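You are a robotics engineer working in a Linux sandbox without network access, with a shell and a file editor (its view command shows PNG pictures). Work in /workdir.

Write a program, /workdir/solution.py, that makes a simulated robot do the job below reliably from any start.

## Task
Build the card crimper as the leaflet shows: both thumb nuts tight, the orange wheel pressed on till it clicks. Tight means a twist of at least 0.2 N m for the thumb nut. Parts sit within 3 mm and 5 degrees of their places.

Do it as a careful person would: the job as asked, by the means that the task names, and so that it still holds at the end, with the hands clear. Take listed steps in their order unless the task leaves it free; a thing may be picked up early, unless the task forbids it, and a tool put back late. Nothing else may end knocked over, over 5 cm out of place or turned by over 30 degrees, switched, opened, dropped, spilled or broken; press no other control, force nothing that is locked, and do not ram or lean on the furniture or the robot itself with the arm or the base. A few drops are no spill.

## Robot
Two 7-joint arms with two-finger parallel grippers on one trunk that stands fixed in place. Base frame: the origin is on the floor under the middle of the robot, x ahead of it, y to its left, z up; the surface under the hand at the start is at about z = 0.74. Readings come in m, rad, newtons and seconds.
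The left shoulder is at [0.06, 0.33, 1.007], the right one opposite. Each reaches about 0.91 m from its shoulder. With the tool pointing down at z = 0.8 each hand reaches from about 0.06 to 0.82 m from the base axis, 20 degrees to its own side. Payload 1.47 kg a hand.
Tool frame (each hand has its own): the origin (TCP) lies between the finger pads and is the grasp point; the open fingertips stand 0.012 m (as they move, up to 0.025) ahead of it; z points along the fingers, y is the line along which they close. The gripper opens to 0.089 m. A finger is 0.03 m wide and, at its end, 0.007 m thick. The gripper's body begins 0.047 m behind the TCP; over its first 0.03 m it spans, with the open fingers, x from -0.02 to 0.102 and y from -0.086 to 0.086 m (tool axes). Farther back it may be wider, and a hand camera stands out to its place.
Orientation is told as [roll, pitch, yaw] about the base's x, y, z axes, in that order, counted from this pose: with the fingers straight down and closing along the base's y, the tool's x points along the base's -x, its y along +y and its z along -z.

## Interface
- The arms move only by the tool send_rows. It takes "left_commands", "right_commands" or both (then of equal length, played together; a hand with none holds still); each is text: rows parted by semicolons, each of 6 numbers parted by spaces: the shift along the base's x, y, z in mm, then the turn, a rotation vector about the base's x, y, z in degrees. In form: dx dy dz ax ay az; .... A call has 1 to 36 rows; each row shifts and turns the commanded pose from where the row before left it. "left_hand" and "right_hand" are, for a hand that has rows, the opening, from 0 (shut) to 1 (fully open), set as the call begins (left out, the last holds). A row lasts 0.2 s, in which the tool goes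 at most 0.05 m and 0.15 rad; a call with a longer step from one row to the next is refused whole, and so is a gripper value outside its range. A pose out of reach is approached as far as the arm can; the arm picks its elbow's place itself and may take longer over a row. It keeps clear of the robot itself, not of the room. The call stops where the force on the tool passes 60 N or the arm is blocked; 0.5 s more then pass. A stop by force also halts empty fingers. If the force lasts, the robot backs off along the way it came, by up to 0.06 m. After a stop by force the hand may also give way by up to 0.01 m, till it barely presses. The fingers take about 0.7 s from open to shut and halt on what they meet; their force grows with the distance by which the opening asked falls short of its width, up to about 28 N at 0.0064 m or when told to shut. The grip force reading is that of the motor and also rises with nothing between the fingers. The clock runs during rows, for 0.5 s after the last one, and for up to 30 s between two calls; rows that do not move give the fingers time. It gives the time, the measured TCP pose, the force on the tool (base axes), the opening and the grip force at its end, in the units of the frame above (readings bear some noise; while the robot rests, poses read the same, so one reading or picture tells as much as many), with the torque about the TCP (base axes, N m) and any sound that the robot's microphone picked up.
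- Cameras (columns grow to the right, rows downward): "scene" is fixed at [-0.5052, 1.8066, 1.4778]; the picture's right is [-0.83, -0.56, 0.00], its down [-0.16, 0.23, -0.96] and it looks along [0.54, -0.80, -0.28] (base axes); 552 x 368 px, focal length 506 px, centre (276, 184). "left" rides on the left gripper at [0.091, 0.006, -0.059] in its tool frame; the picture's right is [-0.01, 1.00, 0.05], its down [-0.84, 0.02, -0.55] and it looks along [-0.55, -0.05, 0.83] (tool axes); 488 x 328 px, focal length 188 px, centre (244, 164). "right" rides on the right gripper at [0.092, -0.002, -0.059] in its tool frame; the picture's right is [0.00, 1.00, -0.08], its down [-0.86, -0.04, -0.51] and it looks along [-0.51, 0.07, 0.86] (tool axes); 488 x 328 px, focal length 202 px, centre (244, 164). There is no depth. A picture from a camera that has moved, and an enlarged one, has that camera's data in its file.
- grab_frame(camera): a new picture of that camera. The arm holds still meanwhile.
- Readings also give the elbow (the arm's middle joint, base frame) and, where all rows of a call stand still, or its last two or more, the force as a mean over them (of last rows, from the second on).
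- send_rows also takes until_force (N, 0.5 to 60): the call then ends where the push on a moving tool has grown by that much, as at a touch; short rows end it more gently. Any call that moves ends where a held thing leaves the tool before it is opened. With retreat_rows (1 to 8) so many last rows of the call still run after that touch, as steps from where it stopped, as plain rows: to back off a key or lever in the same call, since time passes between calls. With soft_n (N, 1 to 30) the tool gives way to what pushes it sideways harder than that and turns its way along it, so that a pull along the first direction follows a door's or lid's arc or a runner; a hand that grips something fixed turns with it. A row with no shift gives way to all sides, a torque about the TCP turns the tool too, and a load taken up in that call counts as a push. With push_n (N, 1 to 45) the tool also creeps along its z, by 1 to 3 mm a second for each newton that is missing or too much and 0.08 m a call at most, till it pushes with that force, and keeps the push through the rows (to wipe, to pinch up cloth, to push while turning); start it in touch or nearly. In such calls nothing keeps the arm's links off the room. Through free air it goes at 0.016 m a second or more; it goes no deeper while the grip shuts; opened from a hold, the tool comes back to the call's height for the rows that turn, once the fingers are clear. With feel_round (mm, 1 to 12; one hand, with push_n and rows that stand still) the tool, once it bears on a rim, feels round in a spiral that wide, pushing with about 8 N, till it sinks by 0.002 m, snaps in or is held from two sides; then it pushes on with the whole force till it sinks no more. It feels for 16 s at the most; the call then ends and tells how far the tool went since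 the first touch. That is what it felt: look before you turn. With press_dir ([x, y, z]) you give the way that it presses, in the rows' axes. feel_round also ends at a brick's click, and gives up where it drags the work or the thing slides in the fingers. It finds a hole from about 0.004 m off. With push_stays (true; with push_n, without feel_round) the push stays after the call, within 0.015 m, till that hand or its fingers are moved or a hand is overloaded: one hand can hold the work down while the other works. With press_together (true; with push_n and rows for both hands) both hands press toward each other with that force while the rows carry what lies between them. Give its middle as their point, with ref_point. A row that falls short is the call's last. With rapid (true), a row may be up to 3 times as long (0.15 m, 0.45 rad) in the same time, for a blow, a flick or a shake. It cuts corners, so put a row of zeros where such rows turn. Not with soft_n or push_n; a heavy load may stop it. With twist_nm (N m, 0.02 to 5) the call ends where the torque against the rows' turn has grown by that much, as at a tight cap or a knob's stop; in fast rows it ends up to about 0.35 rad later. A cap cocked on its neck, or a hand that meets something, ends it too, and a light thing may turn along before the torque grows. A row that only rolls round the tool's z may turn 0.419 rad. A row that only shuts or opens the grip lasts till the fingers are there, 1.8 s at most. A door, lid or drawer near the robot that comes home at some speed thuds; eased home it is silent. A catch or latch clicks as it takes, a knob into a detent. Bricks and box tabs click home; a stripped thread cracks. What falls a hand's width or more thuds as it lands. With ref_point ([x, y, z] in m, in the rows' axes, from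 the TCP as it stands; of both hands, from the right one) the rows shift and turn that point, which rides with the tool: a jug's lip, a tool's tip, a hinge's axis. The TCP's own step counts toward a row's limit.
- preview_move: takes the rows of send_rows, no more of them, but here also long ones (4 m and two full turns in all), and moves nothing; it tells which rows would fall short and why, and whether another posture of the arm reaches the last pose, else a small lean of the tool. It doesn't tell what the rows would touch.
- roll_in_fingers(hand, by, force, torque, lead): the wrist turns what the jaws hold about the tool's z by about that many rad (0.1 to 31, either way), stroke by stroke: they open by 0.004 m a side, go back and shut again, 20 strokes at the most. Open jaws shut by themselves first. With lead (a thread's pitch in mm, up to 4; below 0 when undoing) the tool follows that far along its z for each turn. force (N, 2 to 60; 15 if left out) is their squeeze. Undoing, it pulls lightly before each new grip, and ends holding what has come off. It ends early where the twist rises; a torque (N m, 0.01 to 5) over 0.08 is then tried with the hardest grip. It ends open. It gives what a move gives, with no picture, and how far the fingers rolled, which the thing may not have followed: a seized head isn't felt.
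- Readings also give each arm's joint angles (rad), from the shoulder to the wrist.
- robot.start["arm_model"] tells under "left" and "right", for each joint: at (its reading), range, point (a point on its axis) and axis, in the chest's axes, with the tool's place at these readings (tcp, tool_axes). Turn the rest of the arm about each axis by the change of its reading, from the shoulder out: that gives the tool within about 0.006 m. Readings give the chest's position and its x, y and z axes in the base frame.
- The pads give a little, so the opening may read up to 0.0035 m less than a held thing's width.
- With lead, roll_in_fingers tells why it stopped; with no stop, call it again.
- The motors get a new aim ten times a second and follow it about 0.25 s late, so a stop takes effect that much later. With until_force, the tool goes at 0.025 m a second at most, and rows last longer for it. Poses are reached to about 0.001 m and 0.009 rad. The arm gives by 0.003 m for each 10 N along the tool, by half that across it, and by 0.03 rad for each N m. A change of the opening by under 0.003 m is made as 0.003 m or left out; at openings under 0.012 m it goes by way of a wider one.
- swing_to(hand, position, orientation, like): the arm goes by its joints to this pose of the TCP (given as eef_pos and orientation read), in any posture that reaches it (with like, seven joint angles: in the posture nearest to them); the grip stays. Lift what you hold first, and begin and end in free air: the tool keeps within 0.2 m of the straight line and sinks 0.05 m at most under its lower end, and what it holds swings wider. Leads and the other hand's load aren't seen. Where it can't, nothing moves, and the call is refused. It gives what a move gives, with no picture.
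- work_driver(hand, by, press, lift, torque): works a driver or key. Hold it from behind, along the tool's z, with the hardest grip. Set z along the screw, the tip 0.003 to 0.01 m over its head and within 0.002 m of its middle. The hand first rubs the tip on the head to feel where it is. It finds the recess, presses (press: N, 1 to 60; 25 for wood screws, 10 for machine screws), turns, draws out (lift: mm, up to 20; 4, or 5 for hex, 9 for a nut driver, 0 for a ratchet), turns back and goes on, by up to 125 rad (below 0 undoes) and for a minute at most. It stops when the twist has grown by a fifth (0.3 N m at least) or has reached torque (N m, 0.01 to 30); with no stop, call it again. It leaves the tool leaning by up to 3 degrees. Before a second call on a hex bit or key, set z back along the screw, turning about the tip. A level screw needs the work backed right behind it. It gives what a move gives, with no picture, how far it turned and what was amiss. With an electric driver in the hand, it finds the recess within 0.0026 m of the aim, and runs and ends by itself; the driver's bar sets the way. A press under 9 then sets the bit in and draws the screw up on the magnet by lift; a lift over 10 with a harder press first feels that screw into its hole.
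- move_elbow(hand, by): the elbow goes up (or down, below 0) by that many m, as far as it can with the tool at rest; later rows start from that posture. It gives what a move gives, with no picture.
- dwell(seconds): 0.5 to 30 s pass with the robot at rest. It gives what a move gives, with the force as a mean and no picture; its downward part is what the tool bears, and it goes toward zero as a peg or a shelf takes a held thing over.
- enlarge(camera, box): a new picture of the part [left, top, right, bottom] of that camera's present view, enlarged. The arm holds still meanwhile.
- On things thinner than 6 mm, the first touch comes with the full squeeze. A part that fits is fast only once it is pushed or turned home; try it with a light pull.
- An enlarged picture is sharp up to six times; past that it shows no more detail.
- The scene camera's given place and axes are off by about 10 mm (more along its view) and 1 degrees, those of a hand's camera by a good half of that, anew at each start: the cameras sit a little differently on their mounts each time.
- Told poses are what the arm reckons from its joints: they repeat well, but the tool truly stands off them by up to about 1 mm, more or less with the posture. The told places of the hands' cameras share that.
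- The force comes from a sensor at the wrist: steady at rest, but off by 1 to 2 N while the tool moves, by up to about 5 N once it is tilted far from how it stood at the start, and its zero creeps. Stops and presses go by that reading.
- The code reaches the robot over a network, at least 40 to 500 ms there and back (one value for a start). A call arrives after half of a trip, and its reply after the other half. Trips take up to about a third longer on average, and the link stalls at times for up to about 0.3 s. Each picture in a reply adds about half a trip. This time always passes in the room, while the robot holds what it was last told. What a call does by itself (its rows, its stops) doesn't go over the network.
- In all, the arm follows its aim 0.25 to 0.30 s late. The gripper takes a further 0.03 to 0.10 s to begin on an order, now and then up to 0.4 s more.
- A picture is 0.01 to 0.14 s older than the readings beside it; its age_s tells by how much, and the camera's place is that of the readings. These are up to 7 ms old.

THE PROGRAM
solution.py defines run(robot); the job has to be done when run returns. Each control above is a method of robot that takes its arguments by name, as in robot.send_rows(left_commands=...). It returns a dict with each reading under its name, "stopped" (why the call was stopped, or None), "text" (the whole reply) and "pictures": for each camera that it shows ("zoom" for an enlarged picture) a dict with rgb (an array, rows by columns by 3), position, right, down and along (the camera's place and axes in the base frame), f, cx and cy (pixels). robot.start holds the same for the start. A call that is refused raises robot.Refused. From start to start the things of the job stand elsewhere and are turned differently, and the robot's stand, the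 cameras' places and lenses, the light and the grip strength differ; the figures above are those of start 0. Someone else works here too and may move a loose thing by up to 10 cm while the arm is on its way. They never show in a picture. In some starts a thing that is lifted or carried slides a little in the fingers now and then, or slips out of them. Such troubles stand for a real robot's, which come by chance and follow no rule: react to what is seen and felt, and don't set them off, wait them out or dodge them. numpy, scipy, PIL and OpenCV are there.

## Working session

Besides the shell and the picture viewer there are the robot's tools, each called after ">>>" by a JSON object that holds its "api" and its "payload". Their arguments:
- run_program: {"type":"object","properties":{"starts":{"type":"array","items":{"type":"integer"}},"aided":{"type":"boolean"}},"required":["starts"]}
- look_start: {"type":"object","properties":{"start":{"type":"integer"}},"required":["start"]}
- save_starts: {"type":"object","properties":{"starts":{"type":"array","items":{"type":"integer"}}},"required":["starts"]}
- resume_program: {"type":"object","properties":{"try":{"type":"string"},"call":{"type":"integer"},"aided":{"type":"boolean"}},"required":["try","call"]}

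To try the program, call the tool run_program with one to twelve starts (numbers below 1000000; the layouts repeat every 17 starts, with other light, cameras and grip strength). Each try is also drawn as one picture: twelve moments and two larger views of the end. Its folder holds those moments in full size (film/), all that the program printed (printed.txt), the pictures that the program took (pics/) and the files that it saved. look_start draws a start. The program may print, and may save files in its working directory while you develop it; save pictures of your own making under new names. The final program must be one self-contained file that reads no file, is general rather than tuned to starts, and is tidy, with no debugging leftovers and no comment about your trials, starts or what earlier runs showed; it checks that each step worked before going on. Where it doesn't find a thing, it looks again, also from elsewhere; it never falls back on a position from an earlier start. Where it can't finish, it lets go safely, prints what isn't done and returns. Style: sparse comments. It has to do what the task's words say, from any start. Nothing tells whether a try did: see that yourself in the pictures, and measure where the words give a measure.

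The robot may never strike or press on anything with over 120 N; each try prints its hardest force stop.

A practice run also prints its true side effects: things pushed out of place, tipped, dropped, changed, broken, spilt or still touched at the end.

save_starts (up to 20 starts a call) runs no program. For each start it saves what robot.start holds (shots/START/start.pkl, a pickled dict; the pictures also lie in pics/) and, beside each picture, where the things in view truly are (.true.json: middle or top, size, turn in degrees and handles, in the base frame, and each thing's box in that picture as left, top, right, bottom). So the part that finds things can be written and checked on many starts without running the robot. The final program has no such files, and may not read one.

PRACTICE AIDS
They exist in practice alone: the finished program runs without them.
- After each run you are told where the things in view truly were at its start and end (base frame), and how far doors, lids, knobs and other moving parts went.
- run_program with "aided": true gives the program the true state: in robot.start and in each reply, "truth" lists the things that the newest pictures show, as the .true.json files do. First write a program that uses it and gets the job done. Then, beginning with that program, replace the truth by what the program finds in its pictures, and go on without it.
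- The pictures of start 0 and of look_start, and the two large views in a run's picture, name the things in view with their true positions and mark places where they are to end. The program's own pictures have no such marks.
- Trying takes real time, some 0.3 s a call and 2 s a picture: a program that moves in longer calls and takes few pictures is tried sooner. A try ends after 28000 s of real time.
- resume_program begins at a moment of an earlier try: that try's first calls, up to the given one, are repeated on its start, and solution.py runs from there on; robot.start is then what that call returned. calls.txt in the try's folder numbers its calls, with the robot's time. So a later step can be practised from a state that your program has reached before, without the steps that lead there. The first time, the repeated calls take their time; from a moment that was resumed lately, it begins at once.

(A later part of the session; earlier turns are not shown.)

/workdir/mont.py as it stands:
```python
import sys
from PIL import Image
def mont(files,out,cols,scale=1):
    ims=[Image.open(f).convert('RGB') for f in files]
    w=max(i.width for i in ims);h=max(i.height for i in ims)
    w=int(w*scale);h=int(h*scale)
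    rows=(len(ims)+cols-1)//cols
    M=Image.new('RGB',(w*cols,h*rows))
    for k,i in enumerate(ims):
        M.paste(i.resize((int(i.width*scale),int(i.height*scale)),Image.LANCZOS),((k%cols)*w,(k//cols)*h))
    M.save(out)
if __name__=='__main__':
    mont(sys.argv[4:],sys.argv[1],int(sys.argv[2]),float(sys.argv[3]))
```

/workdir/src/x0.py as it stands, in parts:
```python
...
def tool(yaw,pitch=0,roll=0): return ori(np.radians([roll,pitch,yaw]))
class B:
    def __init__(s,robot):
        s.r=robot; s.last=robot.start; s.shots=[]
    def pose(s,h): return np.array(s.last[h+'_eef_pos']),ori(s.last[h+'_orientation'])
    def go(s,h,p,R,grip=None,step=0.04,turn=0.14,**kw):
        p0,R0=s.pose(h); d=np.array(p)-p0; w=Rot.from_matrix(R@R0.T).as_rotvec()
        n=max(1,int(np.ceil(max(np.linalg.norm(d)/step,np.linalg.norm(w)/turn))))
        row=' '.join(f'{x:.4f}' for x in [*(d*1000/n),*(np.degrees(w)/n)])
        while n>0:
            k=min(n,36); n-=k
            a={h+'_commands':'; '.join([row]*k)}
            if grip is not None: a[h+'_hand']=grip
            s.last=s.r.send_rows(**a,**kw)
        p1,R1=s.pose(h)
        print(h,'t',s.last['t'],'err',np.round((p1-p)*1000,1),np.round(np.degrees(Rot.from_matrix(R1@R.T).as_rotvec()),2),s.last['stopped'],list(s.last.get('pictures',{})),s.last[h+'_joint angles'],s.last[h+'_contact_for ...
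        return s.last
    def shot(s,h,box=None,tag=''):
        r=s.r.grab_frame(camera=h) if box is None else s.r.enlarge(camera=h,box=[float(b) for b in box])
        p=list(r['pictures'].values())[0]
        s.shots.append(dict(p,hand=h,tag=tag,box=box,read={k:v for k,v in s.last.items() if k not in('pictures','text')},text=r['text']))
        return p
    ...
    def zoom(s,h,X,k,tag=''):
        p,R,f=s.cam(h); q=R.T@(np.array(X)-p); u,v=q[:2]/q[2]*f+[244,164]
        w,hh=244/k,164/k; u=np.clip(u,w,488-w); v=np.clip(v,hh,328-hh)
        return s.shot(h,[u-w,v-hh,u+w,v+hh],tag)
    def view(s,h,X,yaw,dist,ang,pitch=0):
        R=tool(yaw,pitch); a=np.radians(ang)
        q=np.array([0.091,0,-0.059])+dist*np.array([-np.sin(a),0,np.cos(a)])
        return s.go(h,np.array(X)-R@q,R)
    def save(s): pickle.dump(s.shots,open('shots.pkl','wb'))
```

>>> {"api": "run_program", "payload": {"starts": [11], "aided": true}}

```text
start 11: the program ran to its end; ended at 84 s after 54 calls; force stops 0; side effects: none; picture: runs/005_start11/film.png
truly, at the start (base frame, m): crimper base middle [0.558, 0.002, 0.807], turned 32.0 degrees; slotted cheek middle [0.677, 0.358, 0.798], turned -5.0 degrees; bearing block middle [0.518, -0.256, 0.766], turned 61.0 degrees; feed table middle [0.695, 0.205, 0.775], turned 32.0 degrees; slotted cheek middle [0.676, 0.278, 0.798], turned 127.0 degrees; bearing block middle [0.487, -0.232, 0.766], turned 92.0 degrees; feed table middle [0.582, 0.335, 0.775], turned 76.0 degrees; long drive roller middle [0.681, -0.247, 0.774], turned 15.0 degrees; red roller middle [0.612, -0.257, 0.774], turned 15.0 degrees; top bar middle [0.494, 0.287, 0.77], turned -49.0 degrees; thumb nut middle [0.564, -0.364, 0.762],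 turned 29.0 degrees; thumb nut middle [0.699, -0.168, 0.762], turned 92.0 degrees; hand wheel middle [0.491, -0.358, 0.766], turned 31.0 degrees; roller board middle [0.592, -0.262, 0.76], turned -75.0 degrees; peg board middle [0.6, 0.28, 0.755], turned -83.0 degrees
truly, at the end (base frame, m): crimper base middle [0.558, 0.002, 0.807], turned 32.0 degrees; slotted cheek middle [0.677, 0.358, 0.798], turned -5.0 degrees; bearing block middle [0.518, -0.256, 0.766], turned 61.0 degrees; feed table middle [0.695, 0.205, 0.775], turned 32.0 degrees; slotted cheek middle [0.676, 0.278, 0.798], turned 127.0 degrees; bearing block middle [0.487, -0.232, 0.766], turned 92.0 degrees; feed table middle [0.582, 0.335, 0.775], turned 76.0 degrees; long drive roller middle [0.681, -0.247, 0.774], turned 15.0 degrees; red roller middle [0.612, -0.257, 0.774], turned 15.0 degrees; top bar middle [0.494, 0.287, 0.77], turned -49.0 degrees; thumb nut middle [0.564, -0.364, 0.762], turned 29.0 degrees; thumb nut middle [0.699, -0.168, 0.762], turned 92.0 degrees; hand wheel middle [0.491, -0.358, 0.766], turned 31.0 degrees; roller board middle [0.592, -0.262, 0.76], turned -75.0 degrees; green tea towel middle [0.572, -0.518, 0.763], its own corners [[0.46, -0.563, 0.754], [0.535, -0.478, 0.744], [0.646, -0.493, 0.744], [0.631, -0.65, 0.745]], 31% lying open; peg board middle [0.6, 0.28, 0.755], turned -83.0 degrees
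, 0.76], 'size': [0.226, 0.258, 0.033], 'yaw': -75.0, 'tilt': 0, 'foot_top_z': [0.743, 0.777]}, {'name': 'peg board', 'centre': [0.6, 0.28, 0.755], 'size': [0.226, 0.258, 0.023], 'yaw': -83.0, 'tilt': 0, 'foot_top_z': [0.743, 0.766]}, {'name': 'crimper leaflet', 'centre': [0.873, -0.086, 0.876], 'size': [0.42, 0.193, 0.265], 'yaw': -92.0, 'tilt': 0, 'foot_top_z': [0.743, 1.009]}], 'pictures': {}}
right t 7.5 err [ 0.4  0.1 -0. ] [ 0.04  0.16 -0.22] None [] [0.726, 0.478, -0.106, 1.494, 0.054, 1.175, -1.48] [-0.1, -0.3, -0.2]
right t 11.7 err [-0.   0.5  0.6] [-0.16 -0.04 -0.21] None [] [0.829, 0.436, -0.305, 1.604, 0.14, 1.124, -0.555] [0.1, 0.1, -0.3]
right t 15.9 err [ 0.1 -0.8  0.1] [ 0.    0.   -0.09] None [] [0.925, 0.545, -0.475, 1.424, 0.253, 1.234, 0.426] [0.1, -0.2, -0.1]
right t 20.3 err [  5.1 -28.3 -26.2] [  5.82  -5.69 -32.03] None [] [0.749, 1.052, -0.246, 0.349, 0.072, 1.937, -0.374] [0.2, -0.3, -0.2]
right t 25.8 err [-0.1  0.1  1. ] [-0.   -0.    0.12] None [] [0.436, 0.648, 0.106, 1.271, 0.202, 1.456, -2.313] [0.0, 0.1, -0.1]
right t 29.8 err [-0.2 -0.6 -0.7] [-0.06  0.1   0.14] None [] [0.405, 0.243, 0.208, 1.826, -0.056, 1.08, -3.032] [0.2, -0.4, -0.1]
right t 34.7 err [ 0.7  1.3 -0.1] [-0.03  0.11  0.13] None [] [-0.325, 0.571, 0.543, 1.695, -0.346, 0.974, -3.061] [0.2, -0.3, -0.1]
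right t 40.5 err [-0.2 -1.   0.3] [-0.39 -0.1  -0.  ] None [] [0.01, 0.644, 0.253, 1.499, -0.187, 1.021, -1.52] [0.1, 0.1, 0.2]
right t 45.5 err [-0.5  0.1  0.5] [-0.22 -0.06  0.13] None [] [-0.531, 0.37, 0.698, 2.021, -0.316, 0.857, -3.06] [0.0, 0.3, 0.4]
right t 50.6 err [ 0.4  0.4 -0.2] [ 0.14 -0.08 -0.11] None [] [-0.166, 0.442, 0.419, 1.854, -0.222, 0.892, -1.473] [0.3, -0.2, 0.1]
right t 55.8 err [-0.  -1.  -0.8] [-0.28 -0.07  0.07] None [] [-1.208, 0.185, 1.358, 2.389, -0.279, 0.731, -3.046] [0.0, 0.2, -0.1]
right t 60.8 err [-0.6  0.   0.8] [-0.14  0.08 -0.29] None [] [-0.653, 0.251, 0.925, 2.238, -0.293, 0.773, -1.358] [0.2, -0.1, -0.4]
right t 66.6 err [0.2 1.5 0.3] [-0.03  0.11 -0.1 ] None [] [-1.274, 0.489, 1.236, 2.203, -0.618, 0.871, -3.051] [0.1, -0.3, 0.0]
right t 71.7 err [-1.  -0.3  0.2] [-0.14 -0.16  0.17] None [] [-0.833, 0.386, 0.89, 2.117, -0.417, 0.817, -1.524] [-0.1, -0.2, -0.2]
right t 76.7 err [0.5 0.6 0. ] [ 0.07 -0.28  0.13] None [] [-1.756, 0.525, 1.665, 2.461, -0.71, 0.866, -2.974] [-0.2, 0.2, 0.3]
right t 81.7 err [-0.3  0.2 -0.5] [ 0.14 -0.08 -0.23] None [] [-1.347, 0.183, 1.381, 2.395, -0.271, 0.728, -1.593] [0.3, -0.2, 0.1]
```

>>> {"api": "save_starts", "payload": {"starts": [17,18,28,34,35,1700,170001]}}

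```text
shots/17: start.pkl, pics/000_scene.true.json, pics/000_right.true.json, pics/000_left.true.json
shots/18: start.pkl, pics/000_scene.true.json, pics/000_right.true.json, pics/000_left.true.json
shots/28: start.pkl, pics/000_scene.true.json, pics/000_right.true.json, pics/000_left.true.json
shots/34: start.pkl, pics/000_scene.true.json, pics/000_right.true.json, pics/000_left.true.json
shots/35: start.pkl, pics/000_scene.true.json, pics/000_right.true.json, pics/000_left.true.json
shots/1700: start.pkl, pics/000_scene.true.json, pics/000_right.true.json, pics/000_left.true.json
shots/170001: start.pkl, pics/000_scene.true.json, pics/000_right.true.json, pics/000_left.true.json
```

```bash
cd /workdir; ls runs/005_start11; cut -c1-400 runs/005_start11/printed.txt | head -50; python3 - <<'E'
import json
for s in (0,17,34,1700,1,18,35,170001,11,28):
    T=json.load(open(f'shots/{s}/pics/000_right.true.json'))['things']
    print(s,'; '.join(f"{t['name'][:5]} {t['centre'][0]:.3f},{t['centre'][1]:.3f},z{t['foot_top_z'][0]:.3f},y{t['yaw']:.0f},T{t['tilt']} {t['size'][0]}" for t in T if t['name'] in('crimper base','bearing block','feed table')))
E
python3 mont.py /tmp/m.png 4 1 runs/005_start11/pics/*zoom*.png
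```

```text
calls.txt
film
film.png
pics
printed.txt
shots.pkl
solution.py
right t 1.7 err [0.8 0.3 0.1] [-0.11  0.11  0.  ] None [] [0.59, 0.433, 0.01, 1.557, -0.005, 1.154, -2.539] [-0.1, 0.1, 0.2]
t: 1.7
left_eef_pos: [0.4045, 0.2245, 1.0548]
left_orientation: [0.0, -0.001, -0.003]
left_contact_force: [0.0, 0.2, 0.0]
left_moment: [-0.02, 0.0, 0.0]
left_finger_gap: 0.0889
left_grip_force: 0.1
left_joint angles: [0.782, -0.445, -0.391, 2.182, -0.168, 1.377, -2.686]
left_elbow: [0.0161, 0.402, 1.2919]
right_eef_pos: [0.5484, 0.0023, 0.9356]
right_orientation: [-0.002, 0.002, 0.0]
right_contact_force: [-0.1, 0.1, 0.2]
right_moment: [0.0, -0.02, -0.01]
right_finger_gap: 0.0889
right_grip_force: 0.1
right_joint angles: [0.59, 0.433, 0.01, 1.557, -0.005, 1.154, -2.539]
right_elbow: [0.2012, -0.2351, 1.2512]
right joints allow a turn about the tool's z of: [6.109, -0.524]
chest position: [-0.0001, 0.0002, 1.0069]
chest axes: [[1.0, 0.0, 0.0], [0.0, 1.0, -0.0001], [0.0, 0.0001, 1.0]]
taken
t: 4.0
left_eef_pos: [0.4045, 0.2245, 1.0548]
left_orientation: [0.0, 0.0, -0.002]
left_contact_force: [-0.1, -0.1, -0.1]
left_mean force: [-0.03, 0.01, -0.13]
left_moment: [0.02, -0.01, -0.01]
left_finger_gap: 0.0889
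left_grip_force: 0.1
left_joint angles: [0.782, -0.443, -0.391, 2.182, -0.168, 1.377, -2.686]
left_elbow: [0.0161, 0.402, 1.2919]
right_eef_pos: [0.5472, 0.002, 0.9354]
right_orientation: [0.0, 0.0, 0.0]
right_contact_force: [0.1, -0.1, -0.5]
right_mean force: [0.01, 0.0, -0.17]
right_moment: [0.02, 0.02, 0.0]
right_finger_gap: 0.0889
right_grip_force: 0.0
right_joint angles: [0.59, 0.429, 0.01, 1.564, -0.005, 1.15, -2.541]
right_elbow: [0.2009, -0.2349, 1.2519]
chest position: [-0.0001, 0.0001, 1.0069]
chest axes: [[1.0, 0.0, 0.0], [0.0, 1.0, 0.0], [0.0, 0.0, 1.0]]
right hand would fall short: row 1, 2 (row 1: joint 7 at its end (1 is at the shoulder); short by 0.0 m and 1.798 rad; no clear posture reaches the last pose from here)
{'stopped': None, 'text': 'every row is in reach', 'every row is in reach': '', 'truth': [{'name': 'crimper base', 'centre': [0.558, 0.002, 0.807], 'size': [0.172, 0.161, 0.127], 'yaw': 32.0, 'tilt': 0, 'foot_top_z': [0.743, 0.87]}, {'name': 'slotted cheek', 'centre': [0.677, 0.358, 0.798], 'size': [0.017, 0.069, 0.09], 'yaw': -5.0, 'tilt': 0, 'foot_top_z': [0.753, 0.843]}, {'name': 'bearing block
right t 7.5 err [ 0.4  0.1 -0. ] [ 0.04  0.16 -0.22] None [] [0.726, 0.478, -0.106, 1.494, 0.054, 1.175, -1.48] [-0.1, -0.3, -0.2]
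right t 11.7 err [-0.   0.5  0.6] [-0.16 -0.04 -0.21] None [] [0.829, 0.436, -0.305, 1.604, 0.14, 1.124, -0.555] [0.1, 0.1, -0.3]
right t 15.9 err [ 0.1 -0.8  0.1] [ 0.    0.   -0.09] None [] [0.925, 0.545, -0.475, 1.424, 0.253, 1.234, 0.426] [0.1, -0.2, -0.1]
right t 20.3 err [  5.1 -28.3 -26.2] [  5.82  -5.69 -32.03] None [] [0.749, 1.052, -0.246, 0.349, 0.072, 1.937, -0.374] [0.2, -0.3, -0.2]
right t 25.8 err [-0.1  0.1  1. ] [-0.   -0.    0.12] None [] [0.436, 0.648, 0.106, 1.271, 0.202, 1.456, -2.313] [0.0, 0.1, -0.1]
0 crimp 0.645,0.112,z0.740,y105,T0 0.168; beari 0.727,-0.254,z0.750,y95,T0 0.024; feed  0.674,0.224,z0.740,y-165,T67 0.092; beari 0.595,-0.071,z0.750,y3,T0 0.024; feed  0.599,0.379,z0.750,y100,T0 0.092
17 crimp 0.645,0.112,z0.740,y105,T0 0.168; beari 0.727,-0.254,z0.750,y95,T0 0.024; feed  0.671,0.229,z0.740,y-169,T70 0.092; beari 0.595,-0.071,z0.750,y3,T0 0.024; feed  0.599,0.379,z0.750,y100,T0 0.092
34 crimp 0.645,0.112,z0.740,y105,T0 0.168; beari 0.727,-0.254,z0.750,y95,T0 0.024; feed  0.672,0.226,z0.740,y-165,T69 0.092; beari 0.595,-0.071,z0.750,y3,T0 0.024; feed  0.599,0.379,z0.750,y100,T0 0.092
1700 crimp 0.645,0.112,z0.740,y105,T0 0.168; beari 0.727,-0.254,z0.750,y95,T0 0.024; feed  0.671,0.226,z0.740,y-165,T70 0.092; beari 0.595,-0.071,z0.750,y3,T0 0.024; feed  0.599,0.379,z0.750,y100,T0 0.092
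1 crimp 0.658,0.017,z0.741,y-1,T0 0.168; beari 0.611,-0.163,z0.741,y158,T0 0.024; feed  0.692,0.163,z0.750,y39,T0 0.092; beari 0.730,-0.382,z0.750,y128,T0 0.024; feed  0.636,0.320,z0.750,y107,T0 0.092
18 crimp 0.658,0.017,z0.741,y-1,T0 0.168; beari 0.611,-0.163,z0.741,y158,T0 0.024; feed  0.692,0.163,z0.750,y39,T0 0.092; beari 0.730,-0.382,z0.750,y128,T0 0.024; feed  0.636,0.320,z0.750,y107,T0 0.092
35 crimp 0.658,0.017,z0.741,y-1,T0 0.168; beari 0.611,-0.163,z0.741,y158,T0 0.024; feed  0.692,0.163,z0.750,y39,T0 0.092; beari 0.730,-0.382,z0.750,y128,T0 0.024; feed  0.635,0.320,z0.750,y107,T0 0.092
170001 crimp 0.658,0.017,z0.741,y-1,T0 0.168; beari 0.611,-0.163,z0.741,y158,T0 0.024; feed  0.692,0.163,z0.750,y39,T0 0.092; beari 0.730,-0.382,z0.750,y128,T0 0.024; feed  0.635,0.320,z0.750,y107,T0 0.092
11 crimp 0.558,0.002,z0.743,y32,T0 0.172; beari 0.518,-0.256,z0.753,y61,T0 0.024; feed  0.695,0.205,z0.753,y32,T0 0.095; beari 0.487,-0.232,z0.753,y92,T0 0.024; feed  0.582,0.335,z0.753,y76,T0 0.095
28 crimp 0.558,0.002,z0.743,y32,T0 0.172; beari 0.518,-0.256,z0.753,y61,T0 0.024; feed  0.695,0.205,z0.753,y32,T0 0.095; beari 0.487,-0.232,z0.753,y92,T0 0.024; feed  0.582,0.335,z0.753,y76,T0 0.095
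```

View /tmp/m.png

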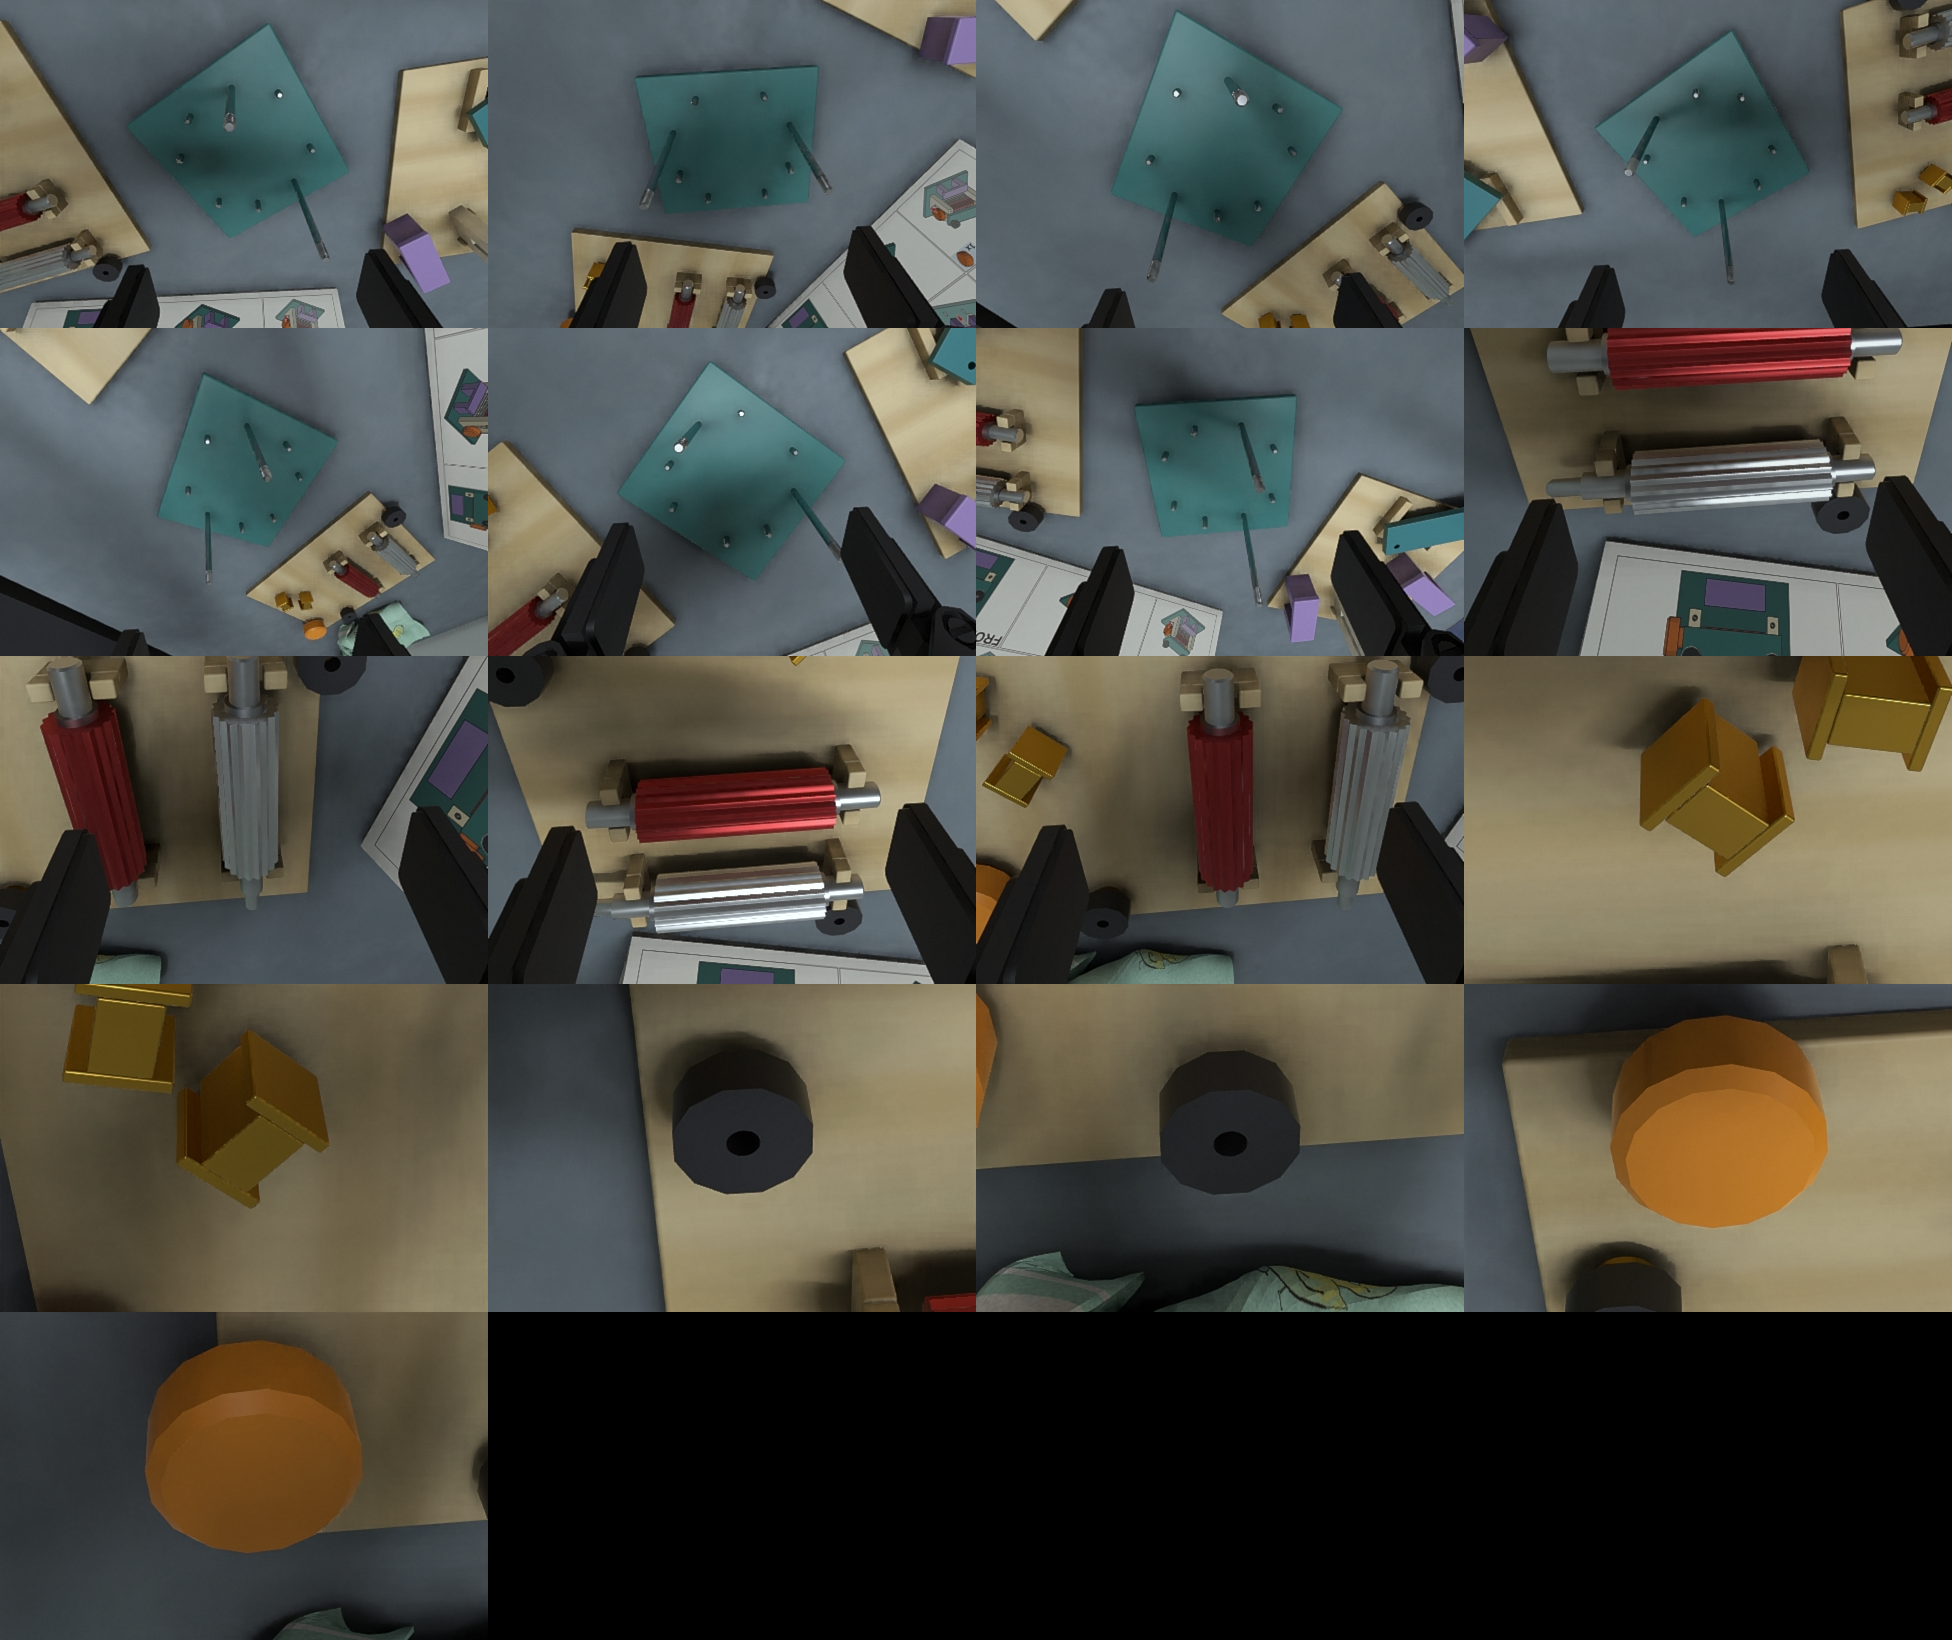

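```bash
cd /workdir; python3 - <<'E'
s=open('src/x0.py').read()
s=s.replace("s.r=robot; s.last=robot.start; s.shots=[]","s.r=robot; s.last=robot.start; s.shots=[]; s.cmd={h:s.pose(h) for h in('left','right')}")
s=s.replace("p0,R0=s.pose(h); d=np.array(p)-p0;","p0,R0=s.cmd[h]; s.cmd[h]=(np.array(p),R); d=np.array(p)-p0;")
s=s.replace("k=min(n,36); n-=k\n            a={h+'_commands':'; '.join([row]*k)}","k=min(n,33); n-=k\n            a={h+'_commands':'; '.join([row]*k+['0 0 0 0 0 0']*(0 if n else 3))}")
s=s.replace("s.last[h+'_contact_force'])","s.last[h+'_contact_force'],s.last[h+'_moment'],s.last[h+'_finger_gap'])")
open('src/x0.py','w').write(s)
E
cat src/x0.py > solution.py; cat >> solution.py <<'E'
def run(robot):
    b=B(robot); T={}
    for t in robot.start['truth']: T.setdefault(t['name'],[]).append(t)
    sc=robot.start['pictures']['scene']
    def szoom(X,k,tag):
        q=np.c_[sc['right'],sc['down'],sc['along']].T@(np.array(X)-sc['position']); u,v=q[:2]/q[2]*sc['f']+[276,184]
        b.shot('scene',[u-276/k,v-184/k,u+276/k,v+184/k],tag)
    for n in ['bearing block','thumb nut','hand wheel','long drive roller']: szoom(T[n][0]['centre'],10,n)
    c=np.array(T['crimper base'][0]['centre']); c[2]-=0.03
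    for yaw,d,a,pit in [(0,0.24,25,0),(-60,0.25,30,0),(-120,0.22,20,0),(-180,0.25,25,0),(-20,0.24,40,20)]:
        b.view('left',c,yaw,d,a,pit); b.zoom('left',c,1.5,'base')
    for n,i in [('slotted cheek',1),('feed table',1),('top bar',0)]:
        c=np.array(T[n][i]['centre'])
        for yaw in (0,-70,-150):
            b.view('left',c,yaw,0.25,38); b.zoom('left',c,2.2,n)
    b.go('left',[0.45,0.25,1.0],tool(0))
    b.go('right',[0.40,0.0,0.95],tool(0),grip=0.35)
    for yaw in (25,-65):
        b.go('right',[0.40,0.0,0.90],tool(yaw),grip=0.35)
        szoom([0.38,0,0.97],2.6,'gripper')
    B0=np.array(T['crimper base'][0]['centre']); B0[2]=0.743; y=T['crimper base'][0]['yaw']
    Rz=lambda a:Rot.from_euler('z',a,degrees=True).as_matrix()
    g=np.array([-0.0565,0,0.0123+0.026])
    b.go('right',[0.4,0,0.95],tool(y-0),grip=1)
    b.go('right',B0+Rz(y)@g+[0,0,0.15],tool(y),grip=1)
    b.go('right',B0+Rz(y)@(g+[0,0.0235,0])+[0,0,0.06],tool(y),grip=0.3,until_force=5)
    b.zoom('right',b.pose('right')[0],1.5,'rod')
    b.go('right',B0+Rz(y)@(g+[0,0.0235,0])+[0,0,0.06],tool(y),grip=0)
    for k in range(1,9):
        b.go('right',B0+Rz(y-8*k)@(g+[0,0.0235,0])+[0,0,0.06],tool(y-8*k))
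    b.go('right',b.cmd['right'][0],b.cmd['right'][1],grip=0.5)
    b.go('right',b.cmd['right'][0]+[0,0,0.12],b.cmd['right'][1])
    b.shot('right')
    b.save()
E
```

```text
(no output)
```

>>> {"api": "run_program", "payload": {"starts": [11], "aided": true}}

```text
start 11: the program ran to its end; ended at 99 s after 54 calls; force stops 0; side effects: none; picture: runs/007_start11/film.png
truly, at the start (base frame, m): crimper base middle [0.558, 0.002, 0.807], turned 32.0 degrees; slotted cheek middle [0.677, 0.358, 0.798], turned -5.0 degrees; bearing block middle [0.518, -0.256, 0.766], turned 61.0 degrees; feed table middle [0.695, 0.205, 0.775], turned 32.0 degrees; slotted cheek middle [0.676, 0.278, 0.798], turned 127.0 degrees; bearing block middle [0.487, -0.232, 0.766], turned 92.0 degrees; feed table middle [0.582, 0.335, 0.775], turned 76.0 degrees; long drive roller middle [0.681, -0.247, 0.774], turned 15.0 degrees; red roller middle [0.612, -0.257, 0.774], turned 15.0 degrees; top bar middle [0.494, 0.287, 0.77], turned -49.0 degrees; thumb nut middle [0.564, -0.364, 0.762], turned 29.0 degrees; thumb nut middle [0.699, -0.168, 0.762], turned 92.0 degrees; hand wheel middle [0.491, -0.358, 0.766], turned 31.0 degrees; roller board middle [0.592, -0.262, 0.76], turned -75.0 degrees; peg board middle [0.6, 0.28, 0.755], turned -83.0 degrees
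truly, at the end (base frame, m): crimper base middle [0.558, 0.002, 0.807], turned 32.0 degrees; slotted cheek middle [0.677, 0.358, 0.798], turned -5.0 degrees; bearing block middle [0.518, -0.256, 0.766], turned 61.0 degrees; feed table middle [0.695, 0.205, 0.775], turned 32.0 degrees; slotted cheek middle [0.676, 0.278, 0.798], turned 127.0 degrees; bearing block middle [0.487, -0.232, 0.766], turned 92.0 degrees; feed table middle [0.582, 0.335, 0.775], turned 76.0 degrees; long drive roller middle [0.681, -0.247, 0.774], turned 15.0 degrees; red roller middle [0.612, -0.257, 0.774], turned 15.0 degrees; top bar middle [0.494, 0.287, 0.77], turned -49.0 degrees; thumb nut middle [0.564, -0.364, 0.762], turned 29.0 degrees; thumb nut middle [0.699, -0.168, 0.762], turned 92.0 degrees; hand wheel middle [0.491, -0.358, 0.766], turned 31.0 degrees; peg board middle [0.6, 0.28, 0.755], turned -83.0 degrees; crimper leaflet middle [0.873, -0.086, 0.876], turned -92.0 degrees; roller board middle [0.592, -0.262, 0.76], turned -75.0 degrees
0] 0.031
right t 68.9 err [-0.1 -0.8 -0.2] [-0.18  0.11 -0.09] None [] [0.691, 0.093, 0.08, 2.133, -0.01, 0.92, -1.229] [0.0, 0.0, -0.2] [0.01, 0.01, 0.0] 0.031
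right t 73.4 err [ 0.3  0.1 -0.6] [ 0.19 -0.09 -0.09] None [] [0.62, 0.03, 0.152, 2.059, -0.003, 1.049, -2.925] [0.1, -0.2, -0.5] [0.04, 0.01, 0.0] 0.0889
right t 75.5 err [ 0.4 -0.5 -0.2] [ 0.19 -0.09 -0.09] None [] [0.38, 0.274, 0.23, 1.808, -0.07, 1.063, -3.061] [-0.1, -0.1, 0.0] [0.02, -0.01, 0.0] 0.0889
right t 78.3 err [  7.4 -11.1  53.6] [ 0.41 -0.22 -0.03] stopped in row 2 (right hand): the force on the tool changed by as much as was asked; the commanded pose now lies on the row's line, as far along as the tool got [] [0.391, 0.314, 0.239, 1.864, -0.086, 0.965, -3.032] [0.5, 0.4, 1.5] [0.03, 0.02, -0.01] 0.0263
right t 80.8 err [  8.  -12.4  53.4] [ 0.09  0.19 -0.03] None [] [0.391, 0.319, 0.239, 1.854, -0.086, 0.979, -3.033] [-0.2, -0.1, 0.0] [0.03, -0.02, 0.0] 0.0
right t 82.4 err [  7.6 -12.3  52.9] [-0.15  0.06  0.06] None [] [0.419, 0.333, 0.227, 1.836, -0.089, 0.984, -2.878] [0.1, 0.0, 0.1] [0.02, 0.02, 0.0] 0.0
right t 84.0 err [  7.2 -12.3  52.8] [-0.02  0.06 -0.01] None [] [0.445, 0.349, 0.213, 1.813, -0.087, 0.991, -2.728] [-0.1, -0.1, -0.2] [0.02, 0.0, 0.0] 0.0
right t 85.7 err [  7.9 -11.6  53.3] [ 0.    0.   -0.09] None [] [0.469, 0.37, 0.199, 1.78, -0.084, 1.0, -2.578] [0.0, -0.3, 0.0] [0.04, 0.0, 0.0] 0.0
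right t 87.3 err [  7.8 -12.2  53.2] [0.   0.   0.11] None [] [0.494, 0.389, 0.183, 1.749, -0.082, 1.009, -2.436] [-0.1, -0.4, 0.1] [0.06, -0.02, 0.0] 0.0
right t 89.0 err [  7.8 -11.7  53.2] [0.02 0.11 0.09] None [] [0.518, 0.415, 0.166, 1.71, -0.077, 1.023, -2.295] [0.0, -0.1, 0.3] [0.01, 0.01, 0.0] 0.0
right t 90.6 err [  7.1 -12.6  53.4] [0.   0.   0.13] None [] [0.539, 0.436, 0.147, 1.677, -0.072, 1.033, -2.154] [0.2, -0.2, -0.1] [0.04, 0.04, 0.0] 0.0
right t 92.2 err [  7.3 -12.1  52.6] [ 0.    0.   -0.12] None [] [0.562, 0.468, 0.127, 1.632, -0.066, 1.047, -2.012] [0.1, -0.3, 0.0] [0.06, 0.03, 0.01] 0.0
right t 93.9 err [  7.5 -12.2  53. ] [ 0.   0.  -0.2] None [] [0.581, 0.496, 0.106, 1.587, -0.058, 1.063, -1.878] [0.1, -0.2, 0.2] [0.03, 0.03, 0.01] 0.0
right t 96.0 err [  7.5 -12.2  53. ] [ 0.1  -0.06 -0.2 ] None [] [0.581, 0.496, 0.106, 1.587, -0.058, 1.063, -1.878] [0.0, -0.2, 0.2] [0.04, 0.02, 0.01] 0.0439
right t 98.0 err [  7.3 -12.4  53.2] [ 0.1  -0.06 -0.2 ] None [] [0.572, 0.435, 0.127, 1.332, -0.054, 1.377, -1.881] [0.3, -0.1, 0.2] [0.02, 0.06, 0.0] 0.0439
```

```bash
cd /workdir; d=$(ls -d runs/* | tail -1); echo $d; cut -c1-250 $d/printed.txt | head -22; python3 mont.py /tmp/m.png 4 0.9 $d/pics/*zoom*.png
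```

```text
runs/007_start11
left t 4.7 err [-0.2 -0.1 -0.3] [-0.   -0.06 -0.17] None [] [0.833, 0.436, -0.297, 1.576, 0.134, 1.15, -2.637] [0.0, 0.1, 0.0] [-0.01, 0.0, -0.01] 0.0889
left t 8.2 err [ 0.3  0.6 -0.1] [ 0.11 -0.2  -0.28] None [] [-0.435, 0.97, 1.492, 1.618, -0.976, 1.478, -3.063] [0.0, -0.2, -0.2] [0.03, 0.0, 0.0] 0.0889
left t 9.9 err [-7.8 37.8  8.9] [-1.800e-01  1.000e-02  5.188e+01] None [] [-0.312, 1.539, 1.991, 1.567, -1.538, 1.988, -3.061] [0.2, 0.3, 0.1] [-0.04, 0.01, 0.0] 0.0889
left t 11.6 err [-30.2  24.4 -11.1] [-1.9000e-01 -4.0000e-02  1.1188e+02] None [] [-0.312, 1.538, 1.991, 1.567, -1.539, 1.988, -3.061] [0.2, 0.1, 0.0] [-0.01, 0.02, 0.0] 0.0889
left t 17.5 err [-29.6  24.6 -10.9] [ 36.05 -13.08 105.49] None [] [-0.176, 1.484, 1.873, 1.272, -1.293, 2.124, -0.304] [0.3, -0.1, 0.0] [0.01, 0.04, 0.0] 0.0889
left t 21.0 err [-29.8  25.  -10.8] [-1.1000e-01  8.0000e-02  1.1196e+02] None [] [-0.942, 1.597, 2.012, 1.778, -1.501, 2.007, -0.34] [0.2, 0.1, 0.0] [-0.01, 0.03, 0.0] 0.0889
left t 24.7 err [-29.1  24.7 -11. ] [ -0.28  -0.28 112.  ] None [] [-0.939, 1.58, 2.005, 1.602, -1.569, 2.002, -1.747] [0.1, -0.1, 0.0] [0.02, 0.01, 0.0] 0.0889
left t 27.8 err [-39.8  28.3 -10.1] [  0.14   0.14 123.01] None [] [-0.696, 1.497, 1.953, 1.244, -1.623, 1.957, -3.061] [0.0, 0.2, -0.1] [-0.03, 0.01, 0.0] 0.0889
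left t 33.5 err [-39.4  27.5 -10.7] [-7.0000e-02 -1.2000e-01  1.2267e+02] None [] [-1.319, 1.721, 2.032, 2.194, -1.422, 2.032, -0.127] [0.1, 0.2, 0.0] [-0.03, 0.01, 0.0] 0.0889
left t 37.2 err [-39.3  28.1 -10.4] [  0.     0.   123.11] None [] [-1.309, 1.726, 2.037, 2.018, -1.511, 2.058, -1.529] [0.1, -0.1, -0.1] [0.0, 0.0, -0.01] 0.0889
left t 41.1 err [-39.3  27.4 -10.2] [ -0.13  -0.21 122.78] None [] [-1.073, 1.655, 2.004, 1.745, -1.587, 2.009, -2.967] [0.0, 0.0, 0.0] [-0.01, 0.0, 0.0] 0.0889
left t 46.8 err [-38.9  27.4 -11.2] [-2.5000e-01 -2.0000e-02  1.2261e+02] None [] [-1.48, 1.648, 2.028, 2.494, -1.244, 1.902, 0.049] [0.1, 0.1, -0.1] [-0.01, 0.02, 0.0] 0.0889
left t 50.5 err [-38.9  27.8 -11.3] [-2.000e-02 -1.400e-01  1.226e+02] None [] [-1.491, 1.712, 2.023, 2.351, -1.347, 1.99, -1.347] [0.0, -0.1, -0.1] [0.01, -0.01, 0.0] 0.0889
left t 54.4 err [-39.3  27.2 -11.2] [ -0.2   -0.21 122.78] None [] [-1.223, 1.707, 2.007, 2.107, -1.47, 2.012, -2.742] [0.2, -0.1, -0.1] [0.01, 0.03, 0.0] 0.0889
left t 60.1 err [-39.6  27.6 -11.7] [2.2000e-01 1.2000e-01 1.2261e+02] None [] [-1.344, 1.344, 2.161, 2.264, -0.997, 1.85, 0.07] [0.1, 0.0, -0.1] [0.01, 0.01, -0.01] 0.0889
right t 62.4 err [-0.3  0.   0.3] [-0.11  0.    0.  ] None [] [0.667, 0.031, 0.105, 2.054, -0.005, 1.058, -2.367] [0.1, -0.1, -0.1] [0.01, 0.02, 0.0] 0.031
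right t 64.6 err [ 0.  -0.7  0. ] [-0.1  -0.05  0.04] None [] [0.651, 0.091, 0.122, 2.136, -0.016, 0.916, -2.798] [0.0, -0.2, 0.1] [0.04, 0.01, 0.0] 0.031
right t 68.9 err [-0.1 -0.8 -0.2] [-0.18  0.11 -0.09] None [] [0.691, 0.093, 0.08, 2.133, -0.01, 0.92, -1.229] [0.0, 0.0, -0.2] [0.01, 0.01, 0.0] 0.031
right t 73.4 err [ 0.3  0.1 -0.6] [ 0.19 -0.09 -0.09] None [] [0.62, 0.03, 0.152, 2.059, -0.003, 1.049, -2.925] [0.1, -0.2, -0.5] [0.04, 0.01, 0.0] 0.0889
right t 75.5 err [ 0.4 -0.5 -0.2] [ 0.19 -0.09 -0.09] None [] [0.38, 0.274, 0.23, 1.808, -0.07, 1.063, -3.061] [-0.1, -0.1, 0.0] [0.02, -0.01, 0.0] 0.0889
right t 78.3 err [  7.4 -11.1  53.6] [ 0.41 -0.22 -0.03] stopped in row 2 (right hand): the force on the tool changed by as much as was asked; the commanded pose now lies on the row's line, as far along as the tool got [] [0.391, 0.314, 0.239, 1.864,
right t 80.8 err [  8.  -12.4  53.4] [ 0.09  0.19 -0.03] None [] [0.391, 0.319, 0.239, 1.854, -0.086, 0.979, -3.033] [-0.2, -0.1, 0.0] [0.03, -0.02, 0.0] 0.0
```

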